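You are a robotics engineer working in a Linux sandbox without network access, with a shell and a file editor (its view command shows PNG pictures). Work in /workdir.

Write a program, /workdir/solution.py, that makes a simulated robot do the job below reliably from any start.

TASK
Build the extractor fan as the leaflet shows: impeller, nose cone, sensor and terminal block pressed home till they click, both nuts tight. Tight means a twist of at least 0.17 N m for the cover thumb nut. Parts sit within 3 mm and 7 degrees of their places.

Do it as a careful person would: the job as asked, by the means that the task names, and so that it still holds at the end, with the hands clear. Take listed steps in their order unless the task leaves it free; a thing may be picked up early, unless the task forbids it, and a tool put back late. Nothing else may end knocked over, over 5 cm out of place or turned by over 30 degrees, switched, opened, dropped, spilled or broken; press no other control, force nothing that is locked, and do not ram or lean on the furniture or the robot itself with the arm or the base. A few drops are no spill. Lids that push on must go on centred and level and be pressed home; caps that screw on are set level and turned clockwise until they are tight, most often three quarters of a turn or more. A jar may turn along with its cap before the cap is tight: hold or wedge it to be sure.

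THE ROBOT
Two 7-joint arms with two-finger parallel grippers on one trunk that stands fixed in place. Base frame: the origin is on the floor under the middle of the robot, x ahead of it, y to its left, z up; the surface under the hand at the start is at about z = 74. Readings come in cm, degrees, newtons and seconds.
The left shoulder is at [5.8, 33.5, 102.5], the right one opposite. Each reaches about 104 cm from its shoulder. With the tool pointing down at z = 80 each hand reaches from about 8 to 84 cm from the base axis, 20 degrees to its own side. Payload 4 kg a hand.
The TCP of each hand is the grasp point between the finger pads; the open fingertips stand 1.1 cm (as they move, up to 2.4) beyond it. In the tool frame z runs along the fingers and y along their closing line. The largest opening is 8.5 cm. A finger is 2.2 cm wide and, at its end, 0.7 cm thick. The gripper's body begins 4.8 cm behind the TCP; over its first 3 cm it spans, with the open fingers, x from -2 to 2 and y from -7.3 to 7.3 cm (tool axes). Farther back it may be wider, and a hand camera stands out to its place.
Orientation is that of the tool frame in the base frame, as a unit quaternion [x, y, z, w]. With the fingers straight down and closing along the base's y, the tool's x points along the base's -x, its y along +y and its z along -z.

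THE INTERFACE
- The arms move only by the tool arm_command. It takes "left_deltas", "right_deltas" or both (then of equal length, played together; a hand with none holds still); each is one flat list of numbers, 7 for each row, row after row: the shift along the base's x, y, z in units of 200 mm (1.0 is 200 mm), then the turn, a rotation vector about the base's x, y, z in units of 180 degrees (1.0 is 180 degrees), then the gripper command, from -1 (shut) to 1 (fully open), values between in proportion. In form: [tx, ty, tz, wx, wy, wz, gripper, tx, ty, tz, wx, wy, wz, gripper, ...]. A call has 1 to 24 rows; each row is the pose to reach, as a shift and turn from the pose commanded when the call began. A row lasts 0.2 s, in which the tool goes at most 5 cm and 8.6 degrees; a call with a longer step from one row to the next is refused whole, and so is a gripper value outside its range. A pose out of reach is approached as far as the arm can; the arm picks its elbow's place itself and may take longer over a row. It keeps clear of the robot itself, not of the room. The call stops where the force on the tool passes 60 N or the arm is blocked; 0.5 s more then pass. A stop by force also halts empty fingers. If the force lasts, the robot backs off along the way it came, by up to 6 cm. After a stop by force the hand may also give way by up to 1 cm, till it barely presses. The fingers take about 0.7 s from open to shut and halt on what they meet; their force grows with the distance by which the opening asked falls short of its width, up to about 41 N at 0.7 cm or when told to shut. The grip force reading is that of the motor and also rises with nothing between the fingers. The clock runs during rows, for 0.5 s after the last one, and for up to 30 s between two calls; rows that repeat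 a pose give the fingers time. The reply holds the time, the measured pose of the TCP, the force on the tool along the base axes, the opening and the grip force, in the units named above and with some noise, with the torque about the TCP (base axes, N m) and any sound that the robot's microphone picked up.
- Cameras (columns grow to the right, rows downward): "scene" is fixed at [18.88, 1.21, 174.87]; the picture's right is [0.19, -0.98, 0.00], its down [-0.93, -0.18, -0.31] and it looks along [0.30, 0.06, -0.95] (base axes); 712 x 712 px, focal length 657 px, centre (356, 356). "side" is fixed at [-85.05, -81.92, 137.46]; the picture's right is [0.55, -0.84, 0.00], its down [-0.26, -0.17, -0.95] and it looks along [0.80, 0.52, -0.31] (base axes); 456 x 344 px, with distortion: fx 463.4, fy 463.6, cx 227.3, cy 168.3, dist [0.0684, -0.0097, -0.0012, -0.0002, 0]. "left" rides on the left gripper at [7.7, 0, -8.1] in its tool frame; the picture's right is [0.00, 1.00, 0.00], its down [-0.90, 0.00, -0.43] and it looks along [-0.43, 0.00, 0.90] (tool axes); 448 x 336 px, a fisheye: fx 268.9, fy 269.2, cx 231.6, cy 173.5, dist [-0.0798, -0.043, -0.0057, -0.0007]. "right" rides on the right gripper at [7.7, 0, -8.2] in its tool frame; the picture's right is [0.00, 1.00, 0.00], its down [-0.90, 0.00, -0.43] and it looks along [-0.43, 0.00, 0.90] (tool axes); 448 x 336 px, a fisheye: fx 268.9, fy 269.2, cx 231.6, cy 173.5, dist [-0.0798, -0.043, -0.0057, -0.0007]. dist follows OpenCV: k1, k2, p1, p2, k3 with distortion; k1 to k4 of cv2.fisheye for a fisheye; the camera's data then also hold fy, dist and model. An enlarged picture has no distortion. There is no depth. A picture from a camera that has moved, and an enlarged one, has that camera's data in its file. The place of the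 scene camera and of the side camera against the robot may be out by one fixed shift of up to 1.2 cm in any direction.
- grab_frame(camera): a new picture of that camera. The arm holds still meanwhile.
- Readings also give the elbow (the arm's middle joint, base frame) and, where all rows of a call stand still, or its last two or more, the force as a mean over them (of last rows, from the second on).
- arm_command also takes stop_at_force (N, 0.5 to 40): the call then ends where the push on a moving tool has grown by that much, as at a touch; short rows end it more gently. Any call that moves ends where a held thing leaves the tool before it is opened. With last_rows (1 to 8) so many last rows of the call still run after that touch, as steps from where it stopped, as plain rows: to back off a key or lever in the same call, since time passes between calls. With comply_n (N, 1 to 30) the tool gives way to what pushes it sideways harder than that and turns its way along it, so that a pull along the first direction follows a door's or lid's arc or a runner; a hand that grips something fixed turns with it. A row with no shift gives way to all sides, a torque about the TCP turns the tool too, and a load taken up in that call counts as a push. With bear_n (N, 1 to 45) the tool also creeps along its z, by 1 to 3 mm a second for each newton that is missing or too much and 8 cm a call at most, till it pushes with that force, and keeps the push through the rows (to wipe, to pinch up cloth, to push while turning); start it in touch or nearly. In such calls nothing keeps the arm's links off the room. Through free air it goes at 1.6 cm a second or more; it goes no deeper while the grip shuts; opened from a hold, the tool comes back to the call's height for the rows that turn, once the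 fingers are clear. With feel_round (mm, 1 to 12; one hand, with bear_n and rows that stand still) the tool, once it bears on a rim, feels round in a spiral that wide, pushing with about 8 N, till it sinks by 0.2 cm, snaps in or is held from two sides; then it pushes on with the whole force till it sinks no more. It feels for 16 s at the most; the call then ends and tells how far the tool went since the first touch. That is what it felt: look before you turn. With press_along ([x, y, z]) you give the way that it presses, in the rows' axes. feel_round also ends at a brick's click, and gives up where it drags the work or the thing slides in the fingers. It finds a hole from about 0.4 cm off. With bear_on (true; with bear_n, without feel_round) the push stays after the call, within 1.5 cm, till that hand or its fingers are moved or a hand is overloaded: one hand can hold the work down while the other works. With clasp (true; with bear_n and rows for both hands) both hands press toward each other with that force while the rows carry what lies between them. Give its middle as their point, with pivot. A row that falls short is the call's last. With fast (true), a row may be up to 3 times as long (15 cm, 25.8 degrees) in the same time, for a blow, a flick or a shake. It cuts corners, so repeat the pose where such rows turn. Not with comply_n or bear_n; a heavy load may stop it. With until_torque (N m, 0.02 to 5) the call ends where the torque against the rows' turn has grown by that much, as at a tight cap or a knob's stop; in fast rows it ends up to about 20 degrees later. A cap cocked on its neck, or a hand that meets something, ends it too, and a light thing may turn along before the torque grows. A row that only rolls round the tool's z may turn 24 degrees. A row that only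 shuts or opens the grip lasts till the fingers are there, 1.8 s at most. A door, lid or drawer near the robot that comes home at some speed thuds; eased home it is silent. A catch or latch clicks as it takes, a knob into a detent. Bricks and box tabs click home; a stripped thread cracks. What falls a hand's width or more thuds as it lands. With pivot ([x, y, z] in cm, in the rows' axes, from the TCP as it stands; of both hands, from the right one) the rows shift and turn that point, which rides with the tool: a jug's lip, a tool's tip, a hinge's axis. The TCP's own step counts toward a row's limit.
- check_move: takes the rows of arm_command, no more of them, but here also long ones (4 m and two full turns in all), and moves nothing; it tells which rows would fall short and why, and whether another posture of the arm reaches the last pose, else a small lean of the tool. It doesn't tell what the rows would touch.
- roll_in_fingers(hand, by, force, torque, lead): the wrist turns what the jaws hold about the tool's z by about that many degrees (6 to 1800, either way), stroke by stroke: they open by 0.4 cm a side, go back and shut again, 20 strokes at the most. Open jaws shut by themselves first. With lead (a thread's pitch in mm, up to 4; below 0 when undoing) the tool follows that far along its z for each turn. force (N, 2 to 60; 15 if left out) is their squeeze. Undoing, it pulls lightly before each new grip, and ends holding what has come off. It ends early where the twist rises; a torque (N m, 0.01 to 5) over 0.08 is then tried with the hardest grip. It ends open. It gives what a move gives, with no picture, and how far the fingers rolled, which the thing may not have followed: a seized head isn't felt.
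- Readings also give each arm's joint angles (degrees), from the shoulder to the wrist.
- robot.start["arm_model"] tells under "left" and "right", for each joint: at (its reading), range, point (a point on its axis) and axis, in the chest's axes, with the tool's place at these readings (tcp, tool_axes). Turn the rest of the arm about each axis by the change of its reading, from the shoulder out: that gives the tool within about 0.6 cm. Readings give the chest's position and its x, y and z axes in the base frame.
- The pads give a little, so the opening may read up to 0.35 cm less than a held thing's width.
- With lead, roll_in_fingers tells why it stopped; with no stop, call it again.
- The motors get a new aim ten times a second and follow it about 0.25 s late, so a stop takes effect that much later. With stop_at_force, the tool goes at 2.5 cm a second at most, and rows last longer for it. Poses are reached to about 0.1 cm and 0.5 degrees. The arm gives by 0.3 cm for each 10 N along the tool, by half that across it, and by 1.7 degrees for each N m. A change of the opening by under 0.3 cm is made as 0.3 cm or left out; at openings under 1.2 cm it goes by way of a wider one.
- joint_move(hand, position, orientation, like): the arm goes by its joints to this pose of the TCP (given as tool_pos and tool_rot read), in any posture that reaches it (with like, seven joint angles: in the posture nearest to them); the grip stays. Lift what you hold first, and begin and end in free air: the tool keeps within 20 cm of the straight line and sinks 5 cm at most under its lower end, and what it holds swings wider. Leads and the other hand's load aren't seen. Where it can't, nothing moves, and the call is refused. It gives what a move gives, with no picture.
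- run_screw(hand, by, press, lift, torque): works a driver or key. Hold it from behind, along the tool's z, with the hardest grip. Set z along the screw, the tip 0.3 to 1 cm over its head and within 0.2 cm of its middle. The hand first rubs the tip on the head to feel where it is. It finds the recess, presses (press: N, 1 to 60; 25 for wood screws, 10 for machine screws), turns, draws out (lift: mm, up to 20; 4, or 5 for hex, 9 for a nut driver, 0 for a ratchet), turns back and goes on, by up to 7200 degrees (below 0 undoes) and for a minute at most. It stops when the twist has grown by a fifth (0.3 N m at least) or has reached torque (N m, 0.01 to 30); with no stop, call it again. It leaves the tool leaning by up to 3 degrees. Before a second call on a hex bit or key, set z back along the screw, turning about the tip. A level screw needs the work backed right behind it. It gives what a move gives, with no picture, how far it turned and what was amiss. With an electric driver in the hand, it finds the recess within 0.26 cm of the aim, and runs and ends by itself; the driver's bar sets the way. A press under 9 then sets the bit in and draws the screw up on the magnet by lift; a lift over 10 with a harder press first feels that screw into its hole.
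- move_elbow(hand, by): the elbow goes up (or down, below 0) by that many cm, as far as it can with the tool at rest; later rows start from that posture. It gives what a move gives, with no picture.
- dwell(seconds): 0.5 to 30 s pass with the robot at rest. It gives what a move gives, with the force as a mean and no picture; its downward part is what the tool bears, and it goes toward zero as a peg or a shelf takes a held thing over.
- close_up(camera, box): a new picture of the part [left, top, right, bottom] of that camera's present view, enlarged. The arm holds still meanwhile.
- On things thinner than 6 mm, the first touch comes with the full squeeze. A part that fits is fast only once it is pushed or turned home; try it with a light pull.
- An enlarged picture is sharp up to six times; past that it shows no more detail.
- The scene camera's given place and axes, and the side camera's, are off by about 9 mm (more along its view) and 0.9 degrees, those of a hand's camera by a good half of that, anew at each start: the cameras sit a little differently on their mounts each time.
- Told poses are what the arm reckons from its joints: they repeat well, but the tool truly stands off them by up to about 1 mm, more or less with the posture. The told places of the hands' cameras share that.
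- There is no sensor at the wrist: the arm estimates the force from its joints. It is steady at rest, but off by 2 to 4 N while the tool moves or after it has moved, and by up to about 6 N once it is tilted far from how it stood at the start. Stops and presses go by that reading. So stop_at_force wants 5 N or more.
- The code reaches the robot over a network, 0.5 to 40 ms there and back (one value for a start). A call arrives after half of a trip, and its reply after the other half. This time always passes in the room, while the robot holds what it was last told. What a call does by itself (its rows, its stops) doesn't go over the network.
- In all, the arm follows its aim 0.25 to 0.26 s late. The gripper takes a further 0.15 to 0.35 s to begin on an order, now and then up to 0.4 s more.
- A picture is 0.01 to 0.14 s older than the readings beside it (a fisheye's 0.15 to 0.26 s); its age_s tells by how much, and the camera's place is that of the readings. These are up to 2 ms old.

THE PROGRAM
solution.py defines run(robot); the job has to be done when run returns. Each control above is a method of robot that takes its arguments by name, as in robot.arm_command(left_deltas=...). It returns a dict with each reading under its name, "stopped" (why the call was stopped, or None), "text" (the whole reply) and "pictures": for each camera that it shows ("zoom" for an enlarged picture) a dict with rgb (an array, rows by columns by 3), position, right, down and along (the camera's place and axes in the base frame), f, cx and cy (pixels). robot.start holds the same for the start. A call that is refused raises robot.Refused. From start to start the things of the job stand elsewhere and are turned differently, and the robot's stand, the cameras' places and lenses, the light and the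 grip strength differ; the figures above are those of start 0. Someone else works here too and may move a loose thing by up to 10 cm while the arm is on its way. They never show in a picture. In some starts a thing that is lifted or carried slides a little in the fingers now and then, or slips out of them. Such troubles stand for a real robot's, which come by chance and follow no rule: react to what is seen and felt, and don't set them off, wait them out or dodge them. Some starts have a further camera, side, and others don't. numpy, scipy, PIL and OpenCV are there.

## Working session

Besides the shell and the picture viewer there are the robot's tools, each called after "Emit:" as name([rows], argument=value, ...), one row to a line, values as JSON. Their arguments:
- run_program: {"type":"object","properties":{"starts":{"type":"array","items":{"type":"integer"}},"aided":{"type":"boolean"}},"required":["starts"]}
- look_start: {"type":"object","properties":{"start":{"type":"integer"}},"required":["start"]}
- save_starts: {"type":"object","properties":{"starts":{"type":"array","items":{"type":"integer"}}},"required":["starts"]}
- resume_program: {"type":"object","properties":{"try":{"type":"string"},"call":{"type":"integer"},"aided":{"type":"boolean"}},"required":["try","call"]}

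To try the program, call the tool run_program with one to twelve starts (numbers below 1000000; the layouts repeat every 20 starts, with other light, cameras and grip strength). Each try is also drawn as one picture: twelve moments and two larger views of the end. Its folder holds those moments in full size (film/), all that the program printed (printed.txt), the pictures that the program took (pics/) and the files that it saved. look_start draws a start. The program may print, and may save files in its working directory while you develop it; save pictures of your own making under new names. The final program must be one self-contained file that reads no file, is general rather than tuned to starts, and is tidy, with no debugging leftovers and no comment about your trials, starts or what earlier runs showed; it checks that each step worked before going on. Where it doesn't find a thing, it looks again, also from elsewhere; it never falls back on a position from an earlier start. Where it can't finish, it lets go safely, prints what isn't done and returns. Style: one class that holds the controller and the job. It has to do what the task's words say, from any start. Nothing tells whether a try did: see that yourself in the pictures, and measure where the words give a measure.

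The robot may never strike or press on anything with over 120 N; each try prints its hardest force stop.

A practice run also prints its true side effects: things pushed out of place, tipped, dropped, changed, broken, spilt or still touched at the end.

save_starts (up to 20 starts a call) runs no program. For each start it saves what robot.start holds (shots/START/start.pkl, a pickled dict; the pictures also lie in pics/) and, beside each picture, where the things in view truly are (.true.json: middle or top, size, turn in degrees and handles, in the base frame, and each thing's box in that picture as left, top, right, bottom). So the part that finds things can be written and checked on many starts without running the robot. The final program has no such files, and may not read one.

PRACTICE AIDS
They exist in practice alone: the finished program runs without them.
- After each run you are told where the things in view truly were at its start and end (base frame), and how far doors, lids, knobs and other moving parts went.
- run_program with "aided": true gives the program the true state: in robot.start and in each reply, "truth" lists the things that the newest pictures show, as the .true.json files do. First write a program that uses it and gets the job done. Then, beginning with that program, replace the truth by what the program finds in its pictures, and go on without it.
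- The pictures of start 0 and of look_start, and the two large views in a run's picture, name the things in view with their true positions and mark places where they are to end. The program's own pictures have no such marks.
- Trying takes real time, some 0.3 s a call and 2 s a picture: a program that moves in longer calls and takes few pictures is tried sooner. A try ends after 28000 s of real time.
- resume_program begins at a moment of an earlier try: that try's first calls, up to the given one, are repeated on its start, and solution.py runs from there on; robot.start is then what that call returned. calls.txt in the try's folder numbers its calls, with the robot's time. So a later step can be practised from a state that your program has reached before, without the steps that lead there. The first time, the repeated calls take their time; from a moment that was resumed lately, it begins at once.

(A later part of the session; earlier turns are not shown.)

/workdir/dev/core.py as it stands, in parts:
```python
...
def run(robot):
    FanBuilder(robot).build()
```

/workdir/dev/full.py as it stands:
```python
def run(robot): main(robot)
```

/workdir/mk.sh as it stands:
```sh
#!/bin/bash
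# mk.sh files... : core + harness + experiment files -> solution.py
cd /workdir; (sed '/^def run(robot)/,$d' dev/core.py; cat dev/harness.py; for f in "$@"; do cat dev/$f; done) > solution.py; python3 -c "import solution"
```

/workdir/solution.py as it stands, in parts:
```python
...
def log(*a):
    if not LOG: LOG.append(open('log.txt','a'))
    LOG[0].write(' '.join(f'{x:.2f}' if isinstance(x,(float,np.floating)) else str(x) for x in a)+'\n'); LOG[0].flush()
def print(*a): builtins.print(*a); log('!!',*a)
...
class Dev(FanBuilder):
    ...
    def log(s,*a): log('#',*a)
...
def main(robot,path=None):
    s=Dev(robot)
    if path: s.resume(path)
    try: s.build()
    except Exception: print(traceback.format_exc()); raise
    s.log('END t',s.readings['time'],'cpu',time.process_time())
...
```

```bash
    L=[(n,T.get(t)) for n,t in TN.items()]+list(zip(('first nut','second nut'),T['cover thumb nut']))
    for n,t in L:
        if t is None: continue
        if n in STEPS and STEPS[n].flat: s.where[n]=shift(*t['centre'][:2],75.)@turn(z=t['yaw'])@turn(y=90)@shift(z=-SHAPES[n].height/2)
        else: s.where[n]=shift(*t['centre'][:2],74.4 if n in STEPS else 74.)@turn(z=t['yaw'])
    for tray in('parts tray','cover tray'):
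        pose=s.where[tray]; angle=max((0,90,180,270),key=lambda a:(pose@turn(z=a))[0,0]); s.where['behind '+tray]=pose@turn(z=angle)@shift(x=18 if angle%180 else 15)@turn(y=27)
    s.where['holder']=s.where['timer board']
    return s
if __name__=='__main__':
  for S in range(20):
    s=world(S); out=[]; t=time.time()
    for n,job in STEPS.items():
        h='left' if job.tray=='parts tray' else 'right'
        if job.flat:
            g=s.choose(h,n,s.flat_grasps,s.where[n]); out.append(f'{n[:4]}(flat {g.cost:.1f})'); s.where[n]=s.where['parts tray']@shift(z=.4)
        g=s.choose(h,n,s.upright_grasps,s.where[n]); out.append(f"{n[:4]} {g.cost:.1f}/{np.degrees(np.arcsin(g.tool[2,0])):.0f}")
        s.seated[n]=job.seat; s.where[n]=s.where['plate']@job.seat
    print(S,' '.join(out),round(time.time()-t,1))
EOF
python3 dev/off.py
```

```text
0 moto 1.3/0 impe 0.7/0 nose 0.5/0 time 0.9/0 capa 0.8/0 sens(flat 0.9) sens 1.1/0 term(flat 0.4) term 0.9/0 cove 0.6/0 firs 1.6/0 seco 1.7/0 4.3
1 moto 1.3/0 impe 0.6/0 nose 0.6/0 time 0.9/0 capa 0.8/0 sens(flat 0.6) sens 1.0/0 term(flat 1.7) term 0.9/0 cove 0.8/0 firs 1.0/0 seco 2.6/12 3.8
2 moto 1.3/0 impe 0.6/0 nose 0.6/0 time 1.0/0 capa 0.7/0 sens(flat 10.5) sens 1.0/0 term(flat 1.2) term 0.9/0 cove 0.6/0 firs 0.8/0 seco 0.9/0 4.2
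3 moto 1.3/0 impe 0.6/0 nose 0.7/0 time 1.3/0 capa 0.8/0 sens(flat 0.6) sens 1.0/0 term(flat 1.2) term 0.9/0 cove 0.6/0 firs 1.1/0 seco 1.3/0 3.9
4 moto 1.2/0 impe 0.6/0 nose 0.6/0 time 0.9/0 capa 0.9/0 sens(flat 0.6) sens 1.0/0 term(flat 0.5) term 0.9/0 cove 0.6/0 firs 1.5/0 seco 1.9/0 4.1
5 moto 1.3/0 impe 0.6/0 nose 0.5/0 time 0.9/0 capa 0.7/0 sens(flat 1.3) sens 1.0/0 term(flat 1.7) term 0.9/0 cove 0.6/0 firs 1.7/0 seco 1.2/0 4.3
6 moto 1.3/0 impe 0.7/0 nose 0.9/0 time 0.9/0 capa 0.7/0 sens(flat 0.6) sens 1.0/0 term(flat 0.6) term 0.9/0 cove 0.6/0 firs 1.5/0 seco 1.1/0 4.0
7 moto 1.3/0 impe 0.6/0 nose 0.6/0 time 0.9/0 capa 0.7/0 sens(flat 0.4) sens 1.0/0 term(flat 0.5) term 0.9/0 cove 0.6/0 firs 0.8/0 seco 0.8/0 3.6
8 moto 1.4/0 impe 0.6/0 nose 0.6/0 time 0.9/0 capa 0.8/0 sens(flat 0.9) sens 1.0/0 term(flat 2.9) term 0.9/0 cove 0.6/0 firs 1.2/0 seco 0.9/0 4.0
9 moto 1.2/0 impe 0.7/0 nose 2.1/0 time 0.9/0 capa 0.8/0 sens(flat 0.6) sens 1.2/0 term(flat 0.4) term 0.9/0 cove 0.6/0 firs 0.7/0 seco 1.3/0 4.3
10 moto 1.2/0 impe 0.6/0 nose 0.6/0 time 0.9/0 capa 0.7/0 sens(flat 0.5) sens 1.0/0 term(flat 2.1) term 0.9/0 cove 0.6/0 firs 1.5/0 seco 1.2/0 4.1
11 moto 1.3/0 impe 0.6/0 nose 0.6/0 time 0.9/0 capa 0.7/0 sens(flat 0.5) sens 1.0/0 term(flat 0.6) term 0.9/0 cove 0.6/0 firs 0.8/0 seco 1.1/0 3.8
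12 moto 1.3/0 impe 0.6/0 nose 0.6/0 time 1.0/0 capa 0.7/0 sens(flat 1.9) sens 1.0/0 term(flat 0.6) term 0.9/0 cove 0.6/0 firs 0.8/0 seco 1.2/0 3.8
13 moto 1.3/0 impe 0.6/0 nose 1.2/0 time 0.9/0 capa 0.7/0 sens(flat 0.8) sens 1.0/0 term(flat 0.8) term 0.9/0 cove 1.2/0 firs 1.8/0 seco 3.0/12 4.1
14 moto 1.3/0 impe 0.8/0 nose 0.9/0 time 1.9/0 capa 0.7/0 sens(flat 2.1) sens 1.0/0 term(flat 0.5) term 0.9/0 cove 0.7/0 firs 0.8/0 seco 2.5/12 4.0
15 moto 1.3/0 impe 1.5/0 nose 0.8/0 time 0.9/0 capa 0.7/0 sens(flat 0.5) sens 1.0/0 term(flat 0.7) term 0.9/0 cove 0.6/0 firs 0.9/0 seco 0.8/0 3.8
16 moto 1.2/0 impe 0.6/0 nose 0.8/0 time 0.9/0 capa 0.8/0 sens(flat 0.5) sens 1.1/0 term(flat 0.4) term 0.9/0 cove 0.6/0 firs 1.0/0 seco 2.1/0 4.0
17 moto 1.3/0 impe 0.6/0 nose 0.9/0 time 0.9/0 capa 0.8/0 sens(flat 0.4) sens 1.1/0 term(flat 1.0) term 0.9/0 cove 0.6/0 firs 0.9/0 seco 2.0/0 3.9
18 moto 1.3/0 impe 0.6/0 nose 0.7/0 time 0.9/0 capa 0.7/0 sens(flat 2.6) sens 1.0/0 term(flat 0.9) term 0.9/0 cove 0.6/0 firs 1.4/0 seco 1.9/12 4.0
19 moto 1.2/0 impe 0.6/0 nose 0.6/0 time 0.9/0 capa 0.7/0 sens(flat 1.1) sens 1.0/0 term(flat 1.0) term 0.9/0 cove 0.6/0 firs 1.8/0 seco 1.4/0 4.3
```

```bash
cd /workdir
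cat > lg.sh <<'EOF'
#!/bin/bash
# lg.sh run : condensed log
grep -v -e ' dwell' -e close_up /workdir/runs/$1*/log.txt | sed 's/arm_command //; s/left_deltas/L/; s/right_deltas/R/; s/ q=\[[^]]*\]//; s/ T=\[[^]]*\]//; s/the force on the tool changed.*/F/; s/np.float64//g; s/stop_at_force/sf/' | tr -d "'"
EOF
ls solution.py; python3 -c "import solution; print('ok')"
```

```text
solution.py
ok
```

Emit:
run_program(starts=[1,3,4,5], aided=true)

```text
start 1: the program ran to its end; ended at 45 s after 18 calls; force stops 0; side effects: none; picture: runs/018_start1/film.png
truly, at the start (base frame, cm): fan back plate middle [50.8, 11.0, 78.1], turned -95.0 degrees; fan motor middle [43.3, 33.7, 76.3], turned -25.0 degrees; timer board middle [61.0, 31.6, 76.5], turned -90.0 degrees; capacitor middle [62.5, 39.3, 76.3], turned 84.0 degrees; fan cover middle [58.5, -13.8, 78.6], turned -91.0 degrees; impeller middle [49.1, 43.3, 75.7], turned 74.0 degrees; nose cone middle [53.6, 34.5, 75.1], turned 93.0 degrees; humidity sensor middle [60.9, 35.0, 75.0], turned -171.0 degrees; terminal block middle [64.5, 45.8, 75.0], turned 81.0 degrees; cover thumb nut middle [42.9, -12.6, 75.5], turned -32.0 degrees; cover thumb nut middle [42.1, -3.7, 75.5], turned 138.0 degrees; fan parts tray middle [53.6, 37.6, 74.7], turned -90.0 degrees; fan cover tray middle [55.0, -13.7, 74.6], turned -91.0 degrees
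truly, at the end (base frame, cm): fan back plate middle [50.8, 11.0, 78.1], turned -95.0 degrees; fan motor middle [43.3, 33.7, 76.3], turned -25.0 degrees; timer board middle [61.0, 31.6, 76.5], turned -90.0 degrees; capacitor middle [62.5, 39.3, 76.3], turned 84.0 degrees; fan cover middle [58.5, -13.8, 78.6], turned -91.0 degrees; impeller middle [49.1, 43.3, 75.7], turned 74.0 degrees; nose cone middle [53.6, 34.5, 75.1], turned 93.0 degrees; humidity sensor middle [60.9, 35.0, 75.0], turned -171.0 degrees; terminal block middle [64.5, 45.8, 75.0], turned 81.0 degrees; cover thumb nut middle [42.9, -12.6, 75.5], turned -32.0 degrees; cover thumb nut middle [42.1, -3.7, 75.5], turned 138.0 degrees; fan parts tray middle [53.6, 37.6, 74.7], turned -90.0 degrees
the right hand did not get where it was sent
Not done: motor, impeller, nose cone, timer board, capacitor, sensor, terminal block, cover, first nut, second nut

start 3: the program ran to its end; ended at 998 s after 442 calls; force stops 0; side effects: none; picture: runs/018_start3/film.png
truly, at the start (base frame, cm): fan back plate middle [53.2, -2.8, 78.1], turned -89.0 degrees; fan motor middle [45.5, 19.0, 76.3], turned -93.0 degrees; timer board middle [62.5, 18.1, 76.5], turned -93.0 degrees; capacitor middle [65.8, 23.4, 76.3], turned -31.0 degrees; fan cover middle [58.9, -33.5, 78.6], turned -85.0 degrees; impeller middle [51.0, 27.5, 75.7], turned -170.0 degrees; nose cone middle [55.4, 17.6, 75.1], turned 147.0 degrees; humidity sensor middle [65.5, 31.2, 75.0], turned -97.0 degrees; terminal block middle [65.1, 14.8, 75.0], turned 5.0 degrees; cover thumb nut middle [41.8, -28.6, 75.5], turned 116.0 degrees; cover thumb nut middle [46.1, -34.4, 75.5], turned 123.0 degrees; fan cover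 tray middle [55.5, -33.8, 74.6], turned -85.0 degrees; fan parts tray middle [55.3, 24.5, 74.7], turned -93.0 degrees
truly, at the end (base frame, cm): fan back plate middle [53.3, -2.9, 78.1], turned -89.0 degrees; fan motor middle [53.3, -2.9, 76.4], turned -174.0 degrees; timer board middle [54.6, -9.3, 76.6], turned -89.0 degrees; capacitor middle [48.7, 3.3, 76.4], turned 6.0 degrees; fan cover middle [53.4, -2.9, 78.7], turned -89.0 degrees; impeller middle [53.3, -2.9, 78.5], turned 171.0 degrees; nose cone middle [53.3, -2.9, 80.0], turned -156.0 degrees; humidity sensor middle [53.8, 3.5, 76.2], turned 91.0 degrees; terminal block middle [47.0, -3.0, 76.1], turned 91.0 degrees; cover thumb nut middle [59.7, 3.6, 82.4], turned 12.0 degrees; cover thumb nut middle [47.0, -9.4, 82.4], turned -177.0 degrees; fan cover tray middle [55.5, -33.8, 74.6], turned -85.0 degrees; fan parts tray middle [55.3, 24.5, 74.7], turned -93.0 degrees
The fan is built.

start 4: the program ran to its end; ended at 264 s after 112 calls; force stops 0; side effects: none; picture: runs/018_start4/film.png
truly, at the start (base frame, cm): fan back plate middle [41.6, 8.7, 78.1], turned -90.0 degrees; fan motor middle [38.1, 28.0, 76.3], turned 73.0 degrees; timer board middle [50.4, 28.9, 76.5], turned -87.0 degrees; capacitor middle [54.6, 34.0, 76.3], turned 126.0 degrees; fan cover middle [47.7, -23.5, 78.6], turned -107.0 degrees; impeller middle [35.3, 38.1, 75.7], turned -87.0 degrees; nose cone middle [46.4, 35.1, 75.1], turned 78.0 degrees; humidity sensor middle [47.4, 31.0, 75.0], turned -129.0 degrees; terminal block middle [50.4, 41.2, 75.0], turned -137.0 degrees; cover thumb nut middle [33.9, -29.0, 75.5], turned -129.0 degrees; cover thumb nut middle [35.9, -9.6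, 75.5], turned 106.0 degrees; fan parts tray middle [42.6, 34.5, 74.7], turned -87.0 degrees; fan cover tray middle [44.3, -22.5, 74.6], turned -107.0 degrees; fan leaflet middle [73.9, 18.0, 87.3], turned -104.0 degrees
truly, at the end (base frame, cm): fan back plate middle [41.6, 8.7, 78.1], turned -90.0 degrees; fan motor middle [37.0, 20.3, 75.9], turned 93.0 degrees; timer board middle [50.4, 29.0, 76.5], turned -87.0 degrees; capacitor middle [54.6, 34.0, 76.3], turned 126.0 degrees; fan cover middle [47.7, -23.5, 78.6], turned -107.0 degrees; impeller middle [35.3, 38.1, 75.7], turned -87.0 degrees; nose cone middle [46.4, 35.2, 75.1], turned 78.0 degrees; humidity sensor middle [47.4, 31.0, 75.0], turned -175.0 degrees; terminal block middle [50.4, 41.3, 75.0], turned -138.0 degrees; cover thumb nut middle [33.9, -29.0, 75.5], turned -129.0 degrees; cover thumb nut middle [35.9, -9.6, 75.5], turned 106.0 degrees; fan parts tray middle [42.6, 34.5, 74.7], turned -87.0 degrees; fan cover tray middle [44.3, -22.5, 74.6], turned -107.0 degrees
motor: the motor left the fingers
motor: the motor is not where it was
motor: the motor is not where it was
motor: the motor is not where it was
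motor: the motor is not where it was
Not done: motor, impeller, nose cone, timer board, capacitor, sensor, terminal block, cover, first nut, second nut

start 5: the program ran to its end; ended at 404 s after 247 calls; force stops 0; side effects: none; picture: runs/018_start5/film.png
truly, at the start (base frame, cm): fan back plate middle [42.7, 1.2, 78.1], turned -94.0 degrees; fan motor middle [35.0, 18.5, 76.3], turned -87.0 degrees; timer board middle [51.9, 19.3, 76.5], turned -87.0 degrees; capacitor middle [47.3, 32.1, 76.3], turned -87.0 degrees; fan cover middle [45.4, -25.1, 78.6], turned -64.0 degrees; impeller middle [39.9, 30.9, 75.7], turned 170.0 degrees; nose cone middle [42.4, 22.4, 75.1], turned 43.0 degrees; humidity sensor middle [54.5, 23.0, 75.0], turned -165.0 degrees; terminal block middle [55.9, 30.7, 75.0], turned -67.0 degrees; cover thumb nut middle [31.3, -27.0, 75.5], turned -64.0 degrees; cover thumb nut middle [33.1, -30.7, 75.5], turned -48.0 degrees; fan cover tray middle [42.3, -26.7, 74.6], turned -64.0 degrees; fan parts tray middle [44.1, 24.9, 74.7], turned -87.0 degrees; fan leaflet middle [77.1, 1.3, 87.3], turned -97.0 degrees
truly, at the end (base frame, cm): fan back plate middle [42.8, 1.1, 78.1], turned -94.0 degrees; fan motor middle [42.8, 1.1, 76.4], turned -144.0 degrees; timer board middle [43.6, -5.4, 76.6], turned -94.0 degrees; capacitor middle [38.8, 7.7, 76.4], turned -73.0 degrees; fan cover middle [45.4, -25.1, 78.6], turned -64.0 degrees; impeller middle [42.8, 1.1, 78.5], turned 166.0 degrees; nose cone middle [42.8, 1.1, 80.0], turned 3.0 degrees; humidity sensor middle [43.8, 7.4, 76.2], turned 87.0 degrees; terminal block middle [55.9, 30.7, 75.0], turned -67.0 degrees; cover thumb nut middle [31.3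, -27.0, 75.5], turned -64.0 degrees; cover thumb nut middle [33.1, -30.7, 75.5], turned -48.0 degrees; fan cover tray middle [42.3, -26.7, 74.6], turned -64.0 degrees; fan parts tray middle [44.1, 24.9, 74.7], turned -87.0 degrees
row 1 steps farther than a row can; nothing moved
Not done: terminal block, cover, first nut, second nut
```

```bash
cd /workdir && ./lg.sh 018_start1 | cut -c1-260 | tail -12; echo; grep -v -e dwell -e close_up runs/018_start1/log.txt | tail -5 | cut -c1-400; echo; ./lg.sh 018_start4 | cut -c1-230 | sed -n '22,100p'
```

```text
3 {R: 24} t=12.2 pos=[43.61, 1.68, 106.78] F=[-0.6, -0.9, -1.1] w=8.51 g=0.1
4 {R: 5} t=13.7 pos=[44.42, 2.05, 107.2] F=[-1.8, -1.3, -1.1] w=8.51 g=0.0
# scan[calibrate] plate [0.66 0.3 ] | err[ 0.4  -0.6   0.05] yaw=-95.0 tilt=0 foot=74.0
7 {R: 7} t=23.4 pos=[51.27, 10.36, 97.81] F=[-1.1, -0.5, -0.6] w=8.51 g=0.2
10 {R: 5} t=27.2 pos=[48.02, 10.16, 89.01] F=[-0.5, -1.9, 0.7] w=8.51 g=0.1
13 {R: 14} t=32.7 pos=[50.88, 10.24, 86.9] F=[-1.2, 0.5, -0.7] w=8.51 g=0.1
16 {R: 13} t=38.1 pos=[50.74, 15.42, 89.66] F=[-0.3, 0.2, -0.3] w=8.51 g=0.1
!! the right hand did not get where it was sent
17 {R: 24} t=43.7 pos=[39.01, -37.36, 104.82] F=[-0.9, -0.8, -0.1] w=8.51 g=0.1
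18 {R: 3} t=44.8 pos=[37.97, -41.92, 106.07] F=[-0.2, -1.0, -0.5] w=8.51 g=0.1
!! Not done: motor, impeller, nose cone, timer board, capacitor, sensor, terminal block, cover, first nut, second nut
# END t 44.80 cpu 11.01

!! the right hand did not get where it was sent
17 arm_command {'right_deltas': 24} t=43.7 pos=[39.01, -37.36, 104.82] F=[-0.9, -0.8, -0.1] T=[0.4, 0.11, -0.07] w=8.51 g=0.1 q=[24.5, 3.7, 33.7, 102.9, -1.0, 73.7, 9.8]
18 arm_command {'right_deltas': 3} t=44.8 pos=[37.97, -41.92, 106.07] F=[-0.2, -1.0, -0.5] T=[0.24, 0.09, 0.0] w=8.51 g=0.1 q=[18.7, 3.1, 37.3, 101.3, -2.3, 76.1, 19.0]
!! Not done: motor, impeller, nose cone, timer board, capacitor, sensor, terminal block, cover, first nut, second nut
# END t 44.80 cpu 11.01

# scan[spot] second nut [0.84 0.75 0.1 ] | err[ 0.01 -0.03 -0.06] yaw=106.0 tilt=0 foot=74.4
# fit[spot] second nut 0.85 [0.02 0.01 0.  ] [-0.   0.  -4.7] | err[ 0.02 -0.02 -0.06] yaw=-129.0 tilt=0 foot=74.4
31 {R: 11} t=70.5 pos=[37.94, -42.04, 106.04] F=[0.3, 0.4, 2.0] w=8.53 g=0.0
32 {L: 15} t=74.1 pos=[36.14, 8.67, 107.15] F=[-1.0, 1.7, 0.8] w=8.53 g=0.0
# scan[calibrate] plate [0.71 0.28] | err[0.04 0.37 0.01] yaw=-90.0 tilt=0 foot=74.0
35 {L: 5} t=83.2 pos=[41.64, 8.94, 97.81] F=[-0.8, 1.8, 1.3] w=8.53 g=0.1
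38 {L: 5} t=87.2 pos=[38.67, 8.75, 88.84] F=[-0.5, -0.3, 1.5] w=8.53 g=0.0
41 {L: 14} t=92.8 pos=[41.76, 8.78, 87.0] F=[0.0, 0.8, 0.7] w=8.53 g=0.0
44 {L: 13} t=98.3 pos=[41.64, 13.77, 90.01] F=[-0.6, 0.5, -1.2] w=8.53 g=0.0
47 {L: 3} t=101.8 pos=[41.68, 8.75, 87.01] F=[-1.3, 2.7, -0.4] w=8.53 g=0.0
50 {L: 3} t=105.3 pos=[41.64, 3.83, 90.04] F=[-0.5, 2.4, 0.6] w=8.53 g=0.0
53 {L: 13} t=110.7 pos=[41.58, 8.78, 87.01] F=[-0.1, 0.2, 1.0] w=8.53 g=0.0
# fit[calibrate] plate 0.86 [-0. -0. -0.] [ 0. -0.  0.] | err[0.01 0.15 0.09] yaw=-90.0 tilt=0 foot=74.0
# mount 8 [-0.09  0.01 -0.17] [-0.02  0.16  0.43] table 74.04 bright 130.00 noise 0.25
56 {L: 15} t=117.0 pos=[39.13, 35.8, 107.3] F=[0.8, -1.4, -1.6] w=8.53 g=0.1
# scan[find_tray] parts tray [0.97 0.57] | err[-0.09  0.16 -0.06] yaw=-87.0 tilt=0 foot=74.0
# fit[find_tray] parts tray 1.00 [ 0.12  0.12 -0.01] [ 0.  -0.   1.1] | err[ 0.02  0.27 -0.07] yaw=-87.0 tilt=0 foot=74.0
# scan[spot] impeller [1.5  0.87 0.62] | err[0.02 0.07 0.06] yaw=-87.0 tilt=0 foot=74.4
# fit[spot] impeller 0.89 [-0.02  0.04 -0.  ] [ 0.  -0.  -0.1] | err[0.   0.11 0.06] yaw=-87.0 tilt=0 foot=74.4
# scan[spot] timer board [0.9  0.71 0.52] | err[-0.18  0.37  0.04] yaw=-87.0 tilt=0 foot=74.4
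# fit[spot] timer board 0.80 [ 0.13 -0.15 -0.  ] [-0.   0.  -1.3] | err[-0.04  0.22  0.04] yaw=-87.0 tilt=0 foot=74.4
# scan[spot] motor [0.87 0.52 0.29] | err[-0.08 -0.03  0.04] yaw=73.0 tilt=0 foot=74.4
# fit[spot] motor 0.53 [ 0.11  0.17 -0.  ] [ 0.   0.  -6.2] | err[0.03 0.14 0.04] yaw=73.0 tilt=0 foot=74.4
# scan[spot] terminal block [1.8  0.55 0.3 ] | err[0.02 0.17 0.02] yaw=-137.0 tilt=90 foot=74.4
# fit[spot] terminal block 0.84 [-0.05  0.02  0.  ] [ 0.  -0.  -0.5] | err[-0.02  0.19  0.02] yaw=-137.0 tilt=90 foot=74.4
# scan[spot] capacitor [1.16 0.86 0.4 ] | err[0.02 0.17 0.04] yaw=126.0 tilt=0 foot=74.4
# fit[spot] capacitor 0.52 [-0.02 -0.04  0.  ] [-0.   0.  -9.1] | err[0.   0.13 0.04] yaw=126.0 tilt=0 foot=74.4
# scan[spot] sensor [1.73 0.96 0.67] | err[-0.08  0.17  0.02] yaw=-129.0 tilt=90 foot=74.4
# fit[spot] sensor 0.71 [ 0.03 -0.07 -0.  ] [-0.  -0.   1.5] | err[-0.05  0.1   0.02] yaw=-129.0 tilt=90 foot=74.4
# scan[spot] nose cone [0.95 0.84 0.37] | err[0.02 0.17 0.09] yaw=78.0 tilt=0 foot=74.4
# fit[spot] nose cone 1.00 [-0.02  0.02  0.  ] [-0.  -0.   5.7] | err[0.01 0.19 0.09] yaw=78.0 tilt=0 foot=74.4
# MARK install motor 59 t 128.40 cpu 49.17
# choose pick left motor upright_grasps 1.17 open 5.20 hd -81 lean 0 [ 34.  25. -37.]
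60 {L: 13} t=132.0 pos=[38.06, 28.06, 81.97] F=[1.6, 1.9, 2.3] w=5.24 g=0.0
# scan[inspect] motor [0.65] | err[0.03 0.04 0.04] yaw=73.0 tilt=0 foot=74.4
# fit[inspect] motor 0.73 [-0.02 -0.06  0.  ] [ 0.   0.  -1.2] | err[0.01 0.08 0.04] yaw=73.0 tilt=0 foot=74.4
63 {L: 1} t=133.9 pos=[38.14, 27.98, 82.01] F=[0.3, 1.6, 1.4] w=5.24 g=0.2
64 {L: 12, sf: 10} t=136.8 pos=[38.1, 27.97, 77.78] F=[-0.2, 1.3, 1.6] w=5.24 g=0.0
65 {L: 1} t=138.5 pos=[38.11, 27.98, 77.79] F=[0.5, 0.6, 1.0] w=3.75 g=35.8
# fit[pick] motor 0.85 [0.01 0.02 0.01] [0. 0. 0.] | err[0.01 0.1  0.04] yaw=73.0 tilt=0 foot=74.4
68 {L: 3} t=140.8 pos=[38.12, 27.99, 79.74] F=[-1.3, 1.6, -1.7] w=3.75 g=35.8
# MARK insert 69 t 141.80 cpu 49.80
70 {L: 19} t=144.5 pos=[40.06, 17.53, 84.22] F=[-0.2, 0.9, 0.9] w=0.0 g=27.6 || stopped in row 11 (left hand): the held thing left the tool; the commanded pose is now the measured one
!! motor: the motor left the fingers
71 {L: 1} t=145.8 pos=[40.06, 17.51, 84.22] F=[-2.4, 1.8, 0.5] w=3.0 g=0.1
72 {L: 4} t=147.2 pos=[40.03, 17.53, 88.26] F=[0.2, 1.0, -2.9] w=3.0 g=0.2
# MARK install motor 73 t 148.20 cpu 49.94
74 {L: 12} t=151.2 pos=[37.11, 34.7, 107.22] F=[-0.1, -0.5, -2.8] w=8.53 g=0.1
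# scan[spot] impeller [1.54 0.77 0.66] | err[-0.08  0.17  0.06] yaw=-87.0 tilt=0 foot=74.4
# fit[spot] impeller 0.88 [ 0.05 -0.03  0.  ] [ 0. -0. -0.] | err[-0.03  0.15  0.06] yaw=-87.0 tilt=0 foot=74.4
# scan[spot] timer board [0.85 0.72 0.49] | err[-0.18  0.17  0.04] yaw=-87.0 tilt=0 foot=74.4
# fit[spot] timer board 0.86 [ 0.11 -0.05 -0.  ] [-0.   0.  -1.3] | err[-0.07  0.13  0.04] yaw=-87.0 tilt=0 foot=74.4
# scan[spot] motor [0.53 0.51 0.25] | err[13.12 21.17  0.44] yaw=93.0 tilt=0 foot=74.0
# scan[spot] terminal block [1.81 1.44 0.37] | err[0.02 0.17 0.02] yaw=-138.0 tilt=90 foot=74.4
# fit[spot] terminal block 0.86 [-0.08 -0.04  0.  ] [ 0.   0.  -0.9] | err[-0.06  0.13  0.02] yaw=-138.0 tilt=90 foot=74.4
# scan[spot] capacitor [1.25 0.86 0.41] | err[0.02 0.17 0.04] yaw=126.0 tilt=0 foot=74.4
# fit[spot] capacitor 0.62 [-0.04 -0.01  0.  ] [-0.   0.  -9.7] | err[-0.01  0.16  0.04] yaw=126.0 tilt=0 foot=74.4
# scan[spot] sensor [1.73 1.07 1.03] | err[-0.08  0.07  0.02] yaw=-175.0 tilt=90 foot=74.4
# fit[spot] sensor 0.86 [ 0.02  0.05 -0.  ] [-0.  -0.  -0.3] | err[-0.06  0.12  0.02] yaw=-175.0 tilt=90 foot=74.4
# scan[spot] nose cone [0.95 0.81 0.42] | err[0.02 0.17 0.09] yaw=78.0 tilt=0 foot=74.4
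# fit[spot] nose cone 1.00 [-0.05 -0.07  0.  ] [ 0.  -0.   6.2] | err[-0.02  0.1   0.09] yaw=78.0 tilt=0 foot=74.4
# scan[spot] motor [0.53 0.51 0.25] | err[13.12 21.17  0.44] yaw=93.0 tilt=0 foot=74.0
# scan[spot] motor [0.43 0.41 0.34] | err[-13.48  -4.93   0.43] yaw=93.0 tilt=0 foot=74.0
# scan[spot] motor [0.63 0.61 0.39] | err[13.02 20.97  0.44] yaw=93.0 tilt=0 foot=74.0
# fit[spot] motor 0.19 [-0.1  0.2 -0. ] [-0. -0.  9.] | err[12.92 21.17  0.44] yaw=93.0 tilt=0 foot=74.0
# choose stand_up left motor slanted_grasps 0.44 open 5.19 hd -52 lean -30 [ 56.  74. -24.]
# choose pick left motor slanted_grasps 0.44 open 5.19 hd -52 lean -30 [ 56.  74. -24.]
77 {L: 13} t=170.5 pos=[51.31, 39.64, 82.0] F=[-0.9, 0.5, 0.4] w=5.24 g=0.0
# scan[inspect] motor [0.19] | err[14.32 20.47  0.44] yaw=93.0 tilt=0 foot=74.0
# fit[inspect] motor 0.26 [ 0.17  0.04 -0.  ] [-0.   0.   2.8] | err[14.49 20.51  0.44] yaw=93.0 tilt=0 foot=74.0
!! motor: the motor is not where it was
80 {L: 1} t=173.0 pos=[51.29, 39.61, 82.04] F=[-2.1, 0.2, 0.7] w=6.24 g=0.2
81 {L: 4} t=174.4 pos=[51.26, 39.59, 86.08] F=[-0.7, 2.9, -1.0] w=6.24 g=0.1
# MARK install motor 82 t 175.40 cpu 65.40
83 {L: 12} t=178.4 pos=[37.09, 34.68, 107.16] F=[0.1, 1.0, -1.6] w=8.53 g=0.0
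# scan[spot] impeller [1.53 0.94 0.63] | err[-0.08  0.17  0.06] yaw=-87.0 tilt=0 foot=74.4
# fit[spot] impeller 0.87 [ 0.05 -0.03 -0.  ] [ 0. -0. -0.] | err[-0.03  0.14  0.06] yaw=-87.0 tilt=0 foot=74.4
# scan[spot] timer board [0.86 0.71 0.49] | err[-0.18  0.17  0.04] yaw=-87.0 tilt=0 foot=74.4
# fit[spot] timer board 0.85 [ 0.1  -0.05 -0.  ] [-0.   0.  -1.4] | err[-0.07  0.12  0.04] yaw=-87.0 tilt=0 foot=74.4
```

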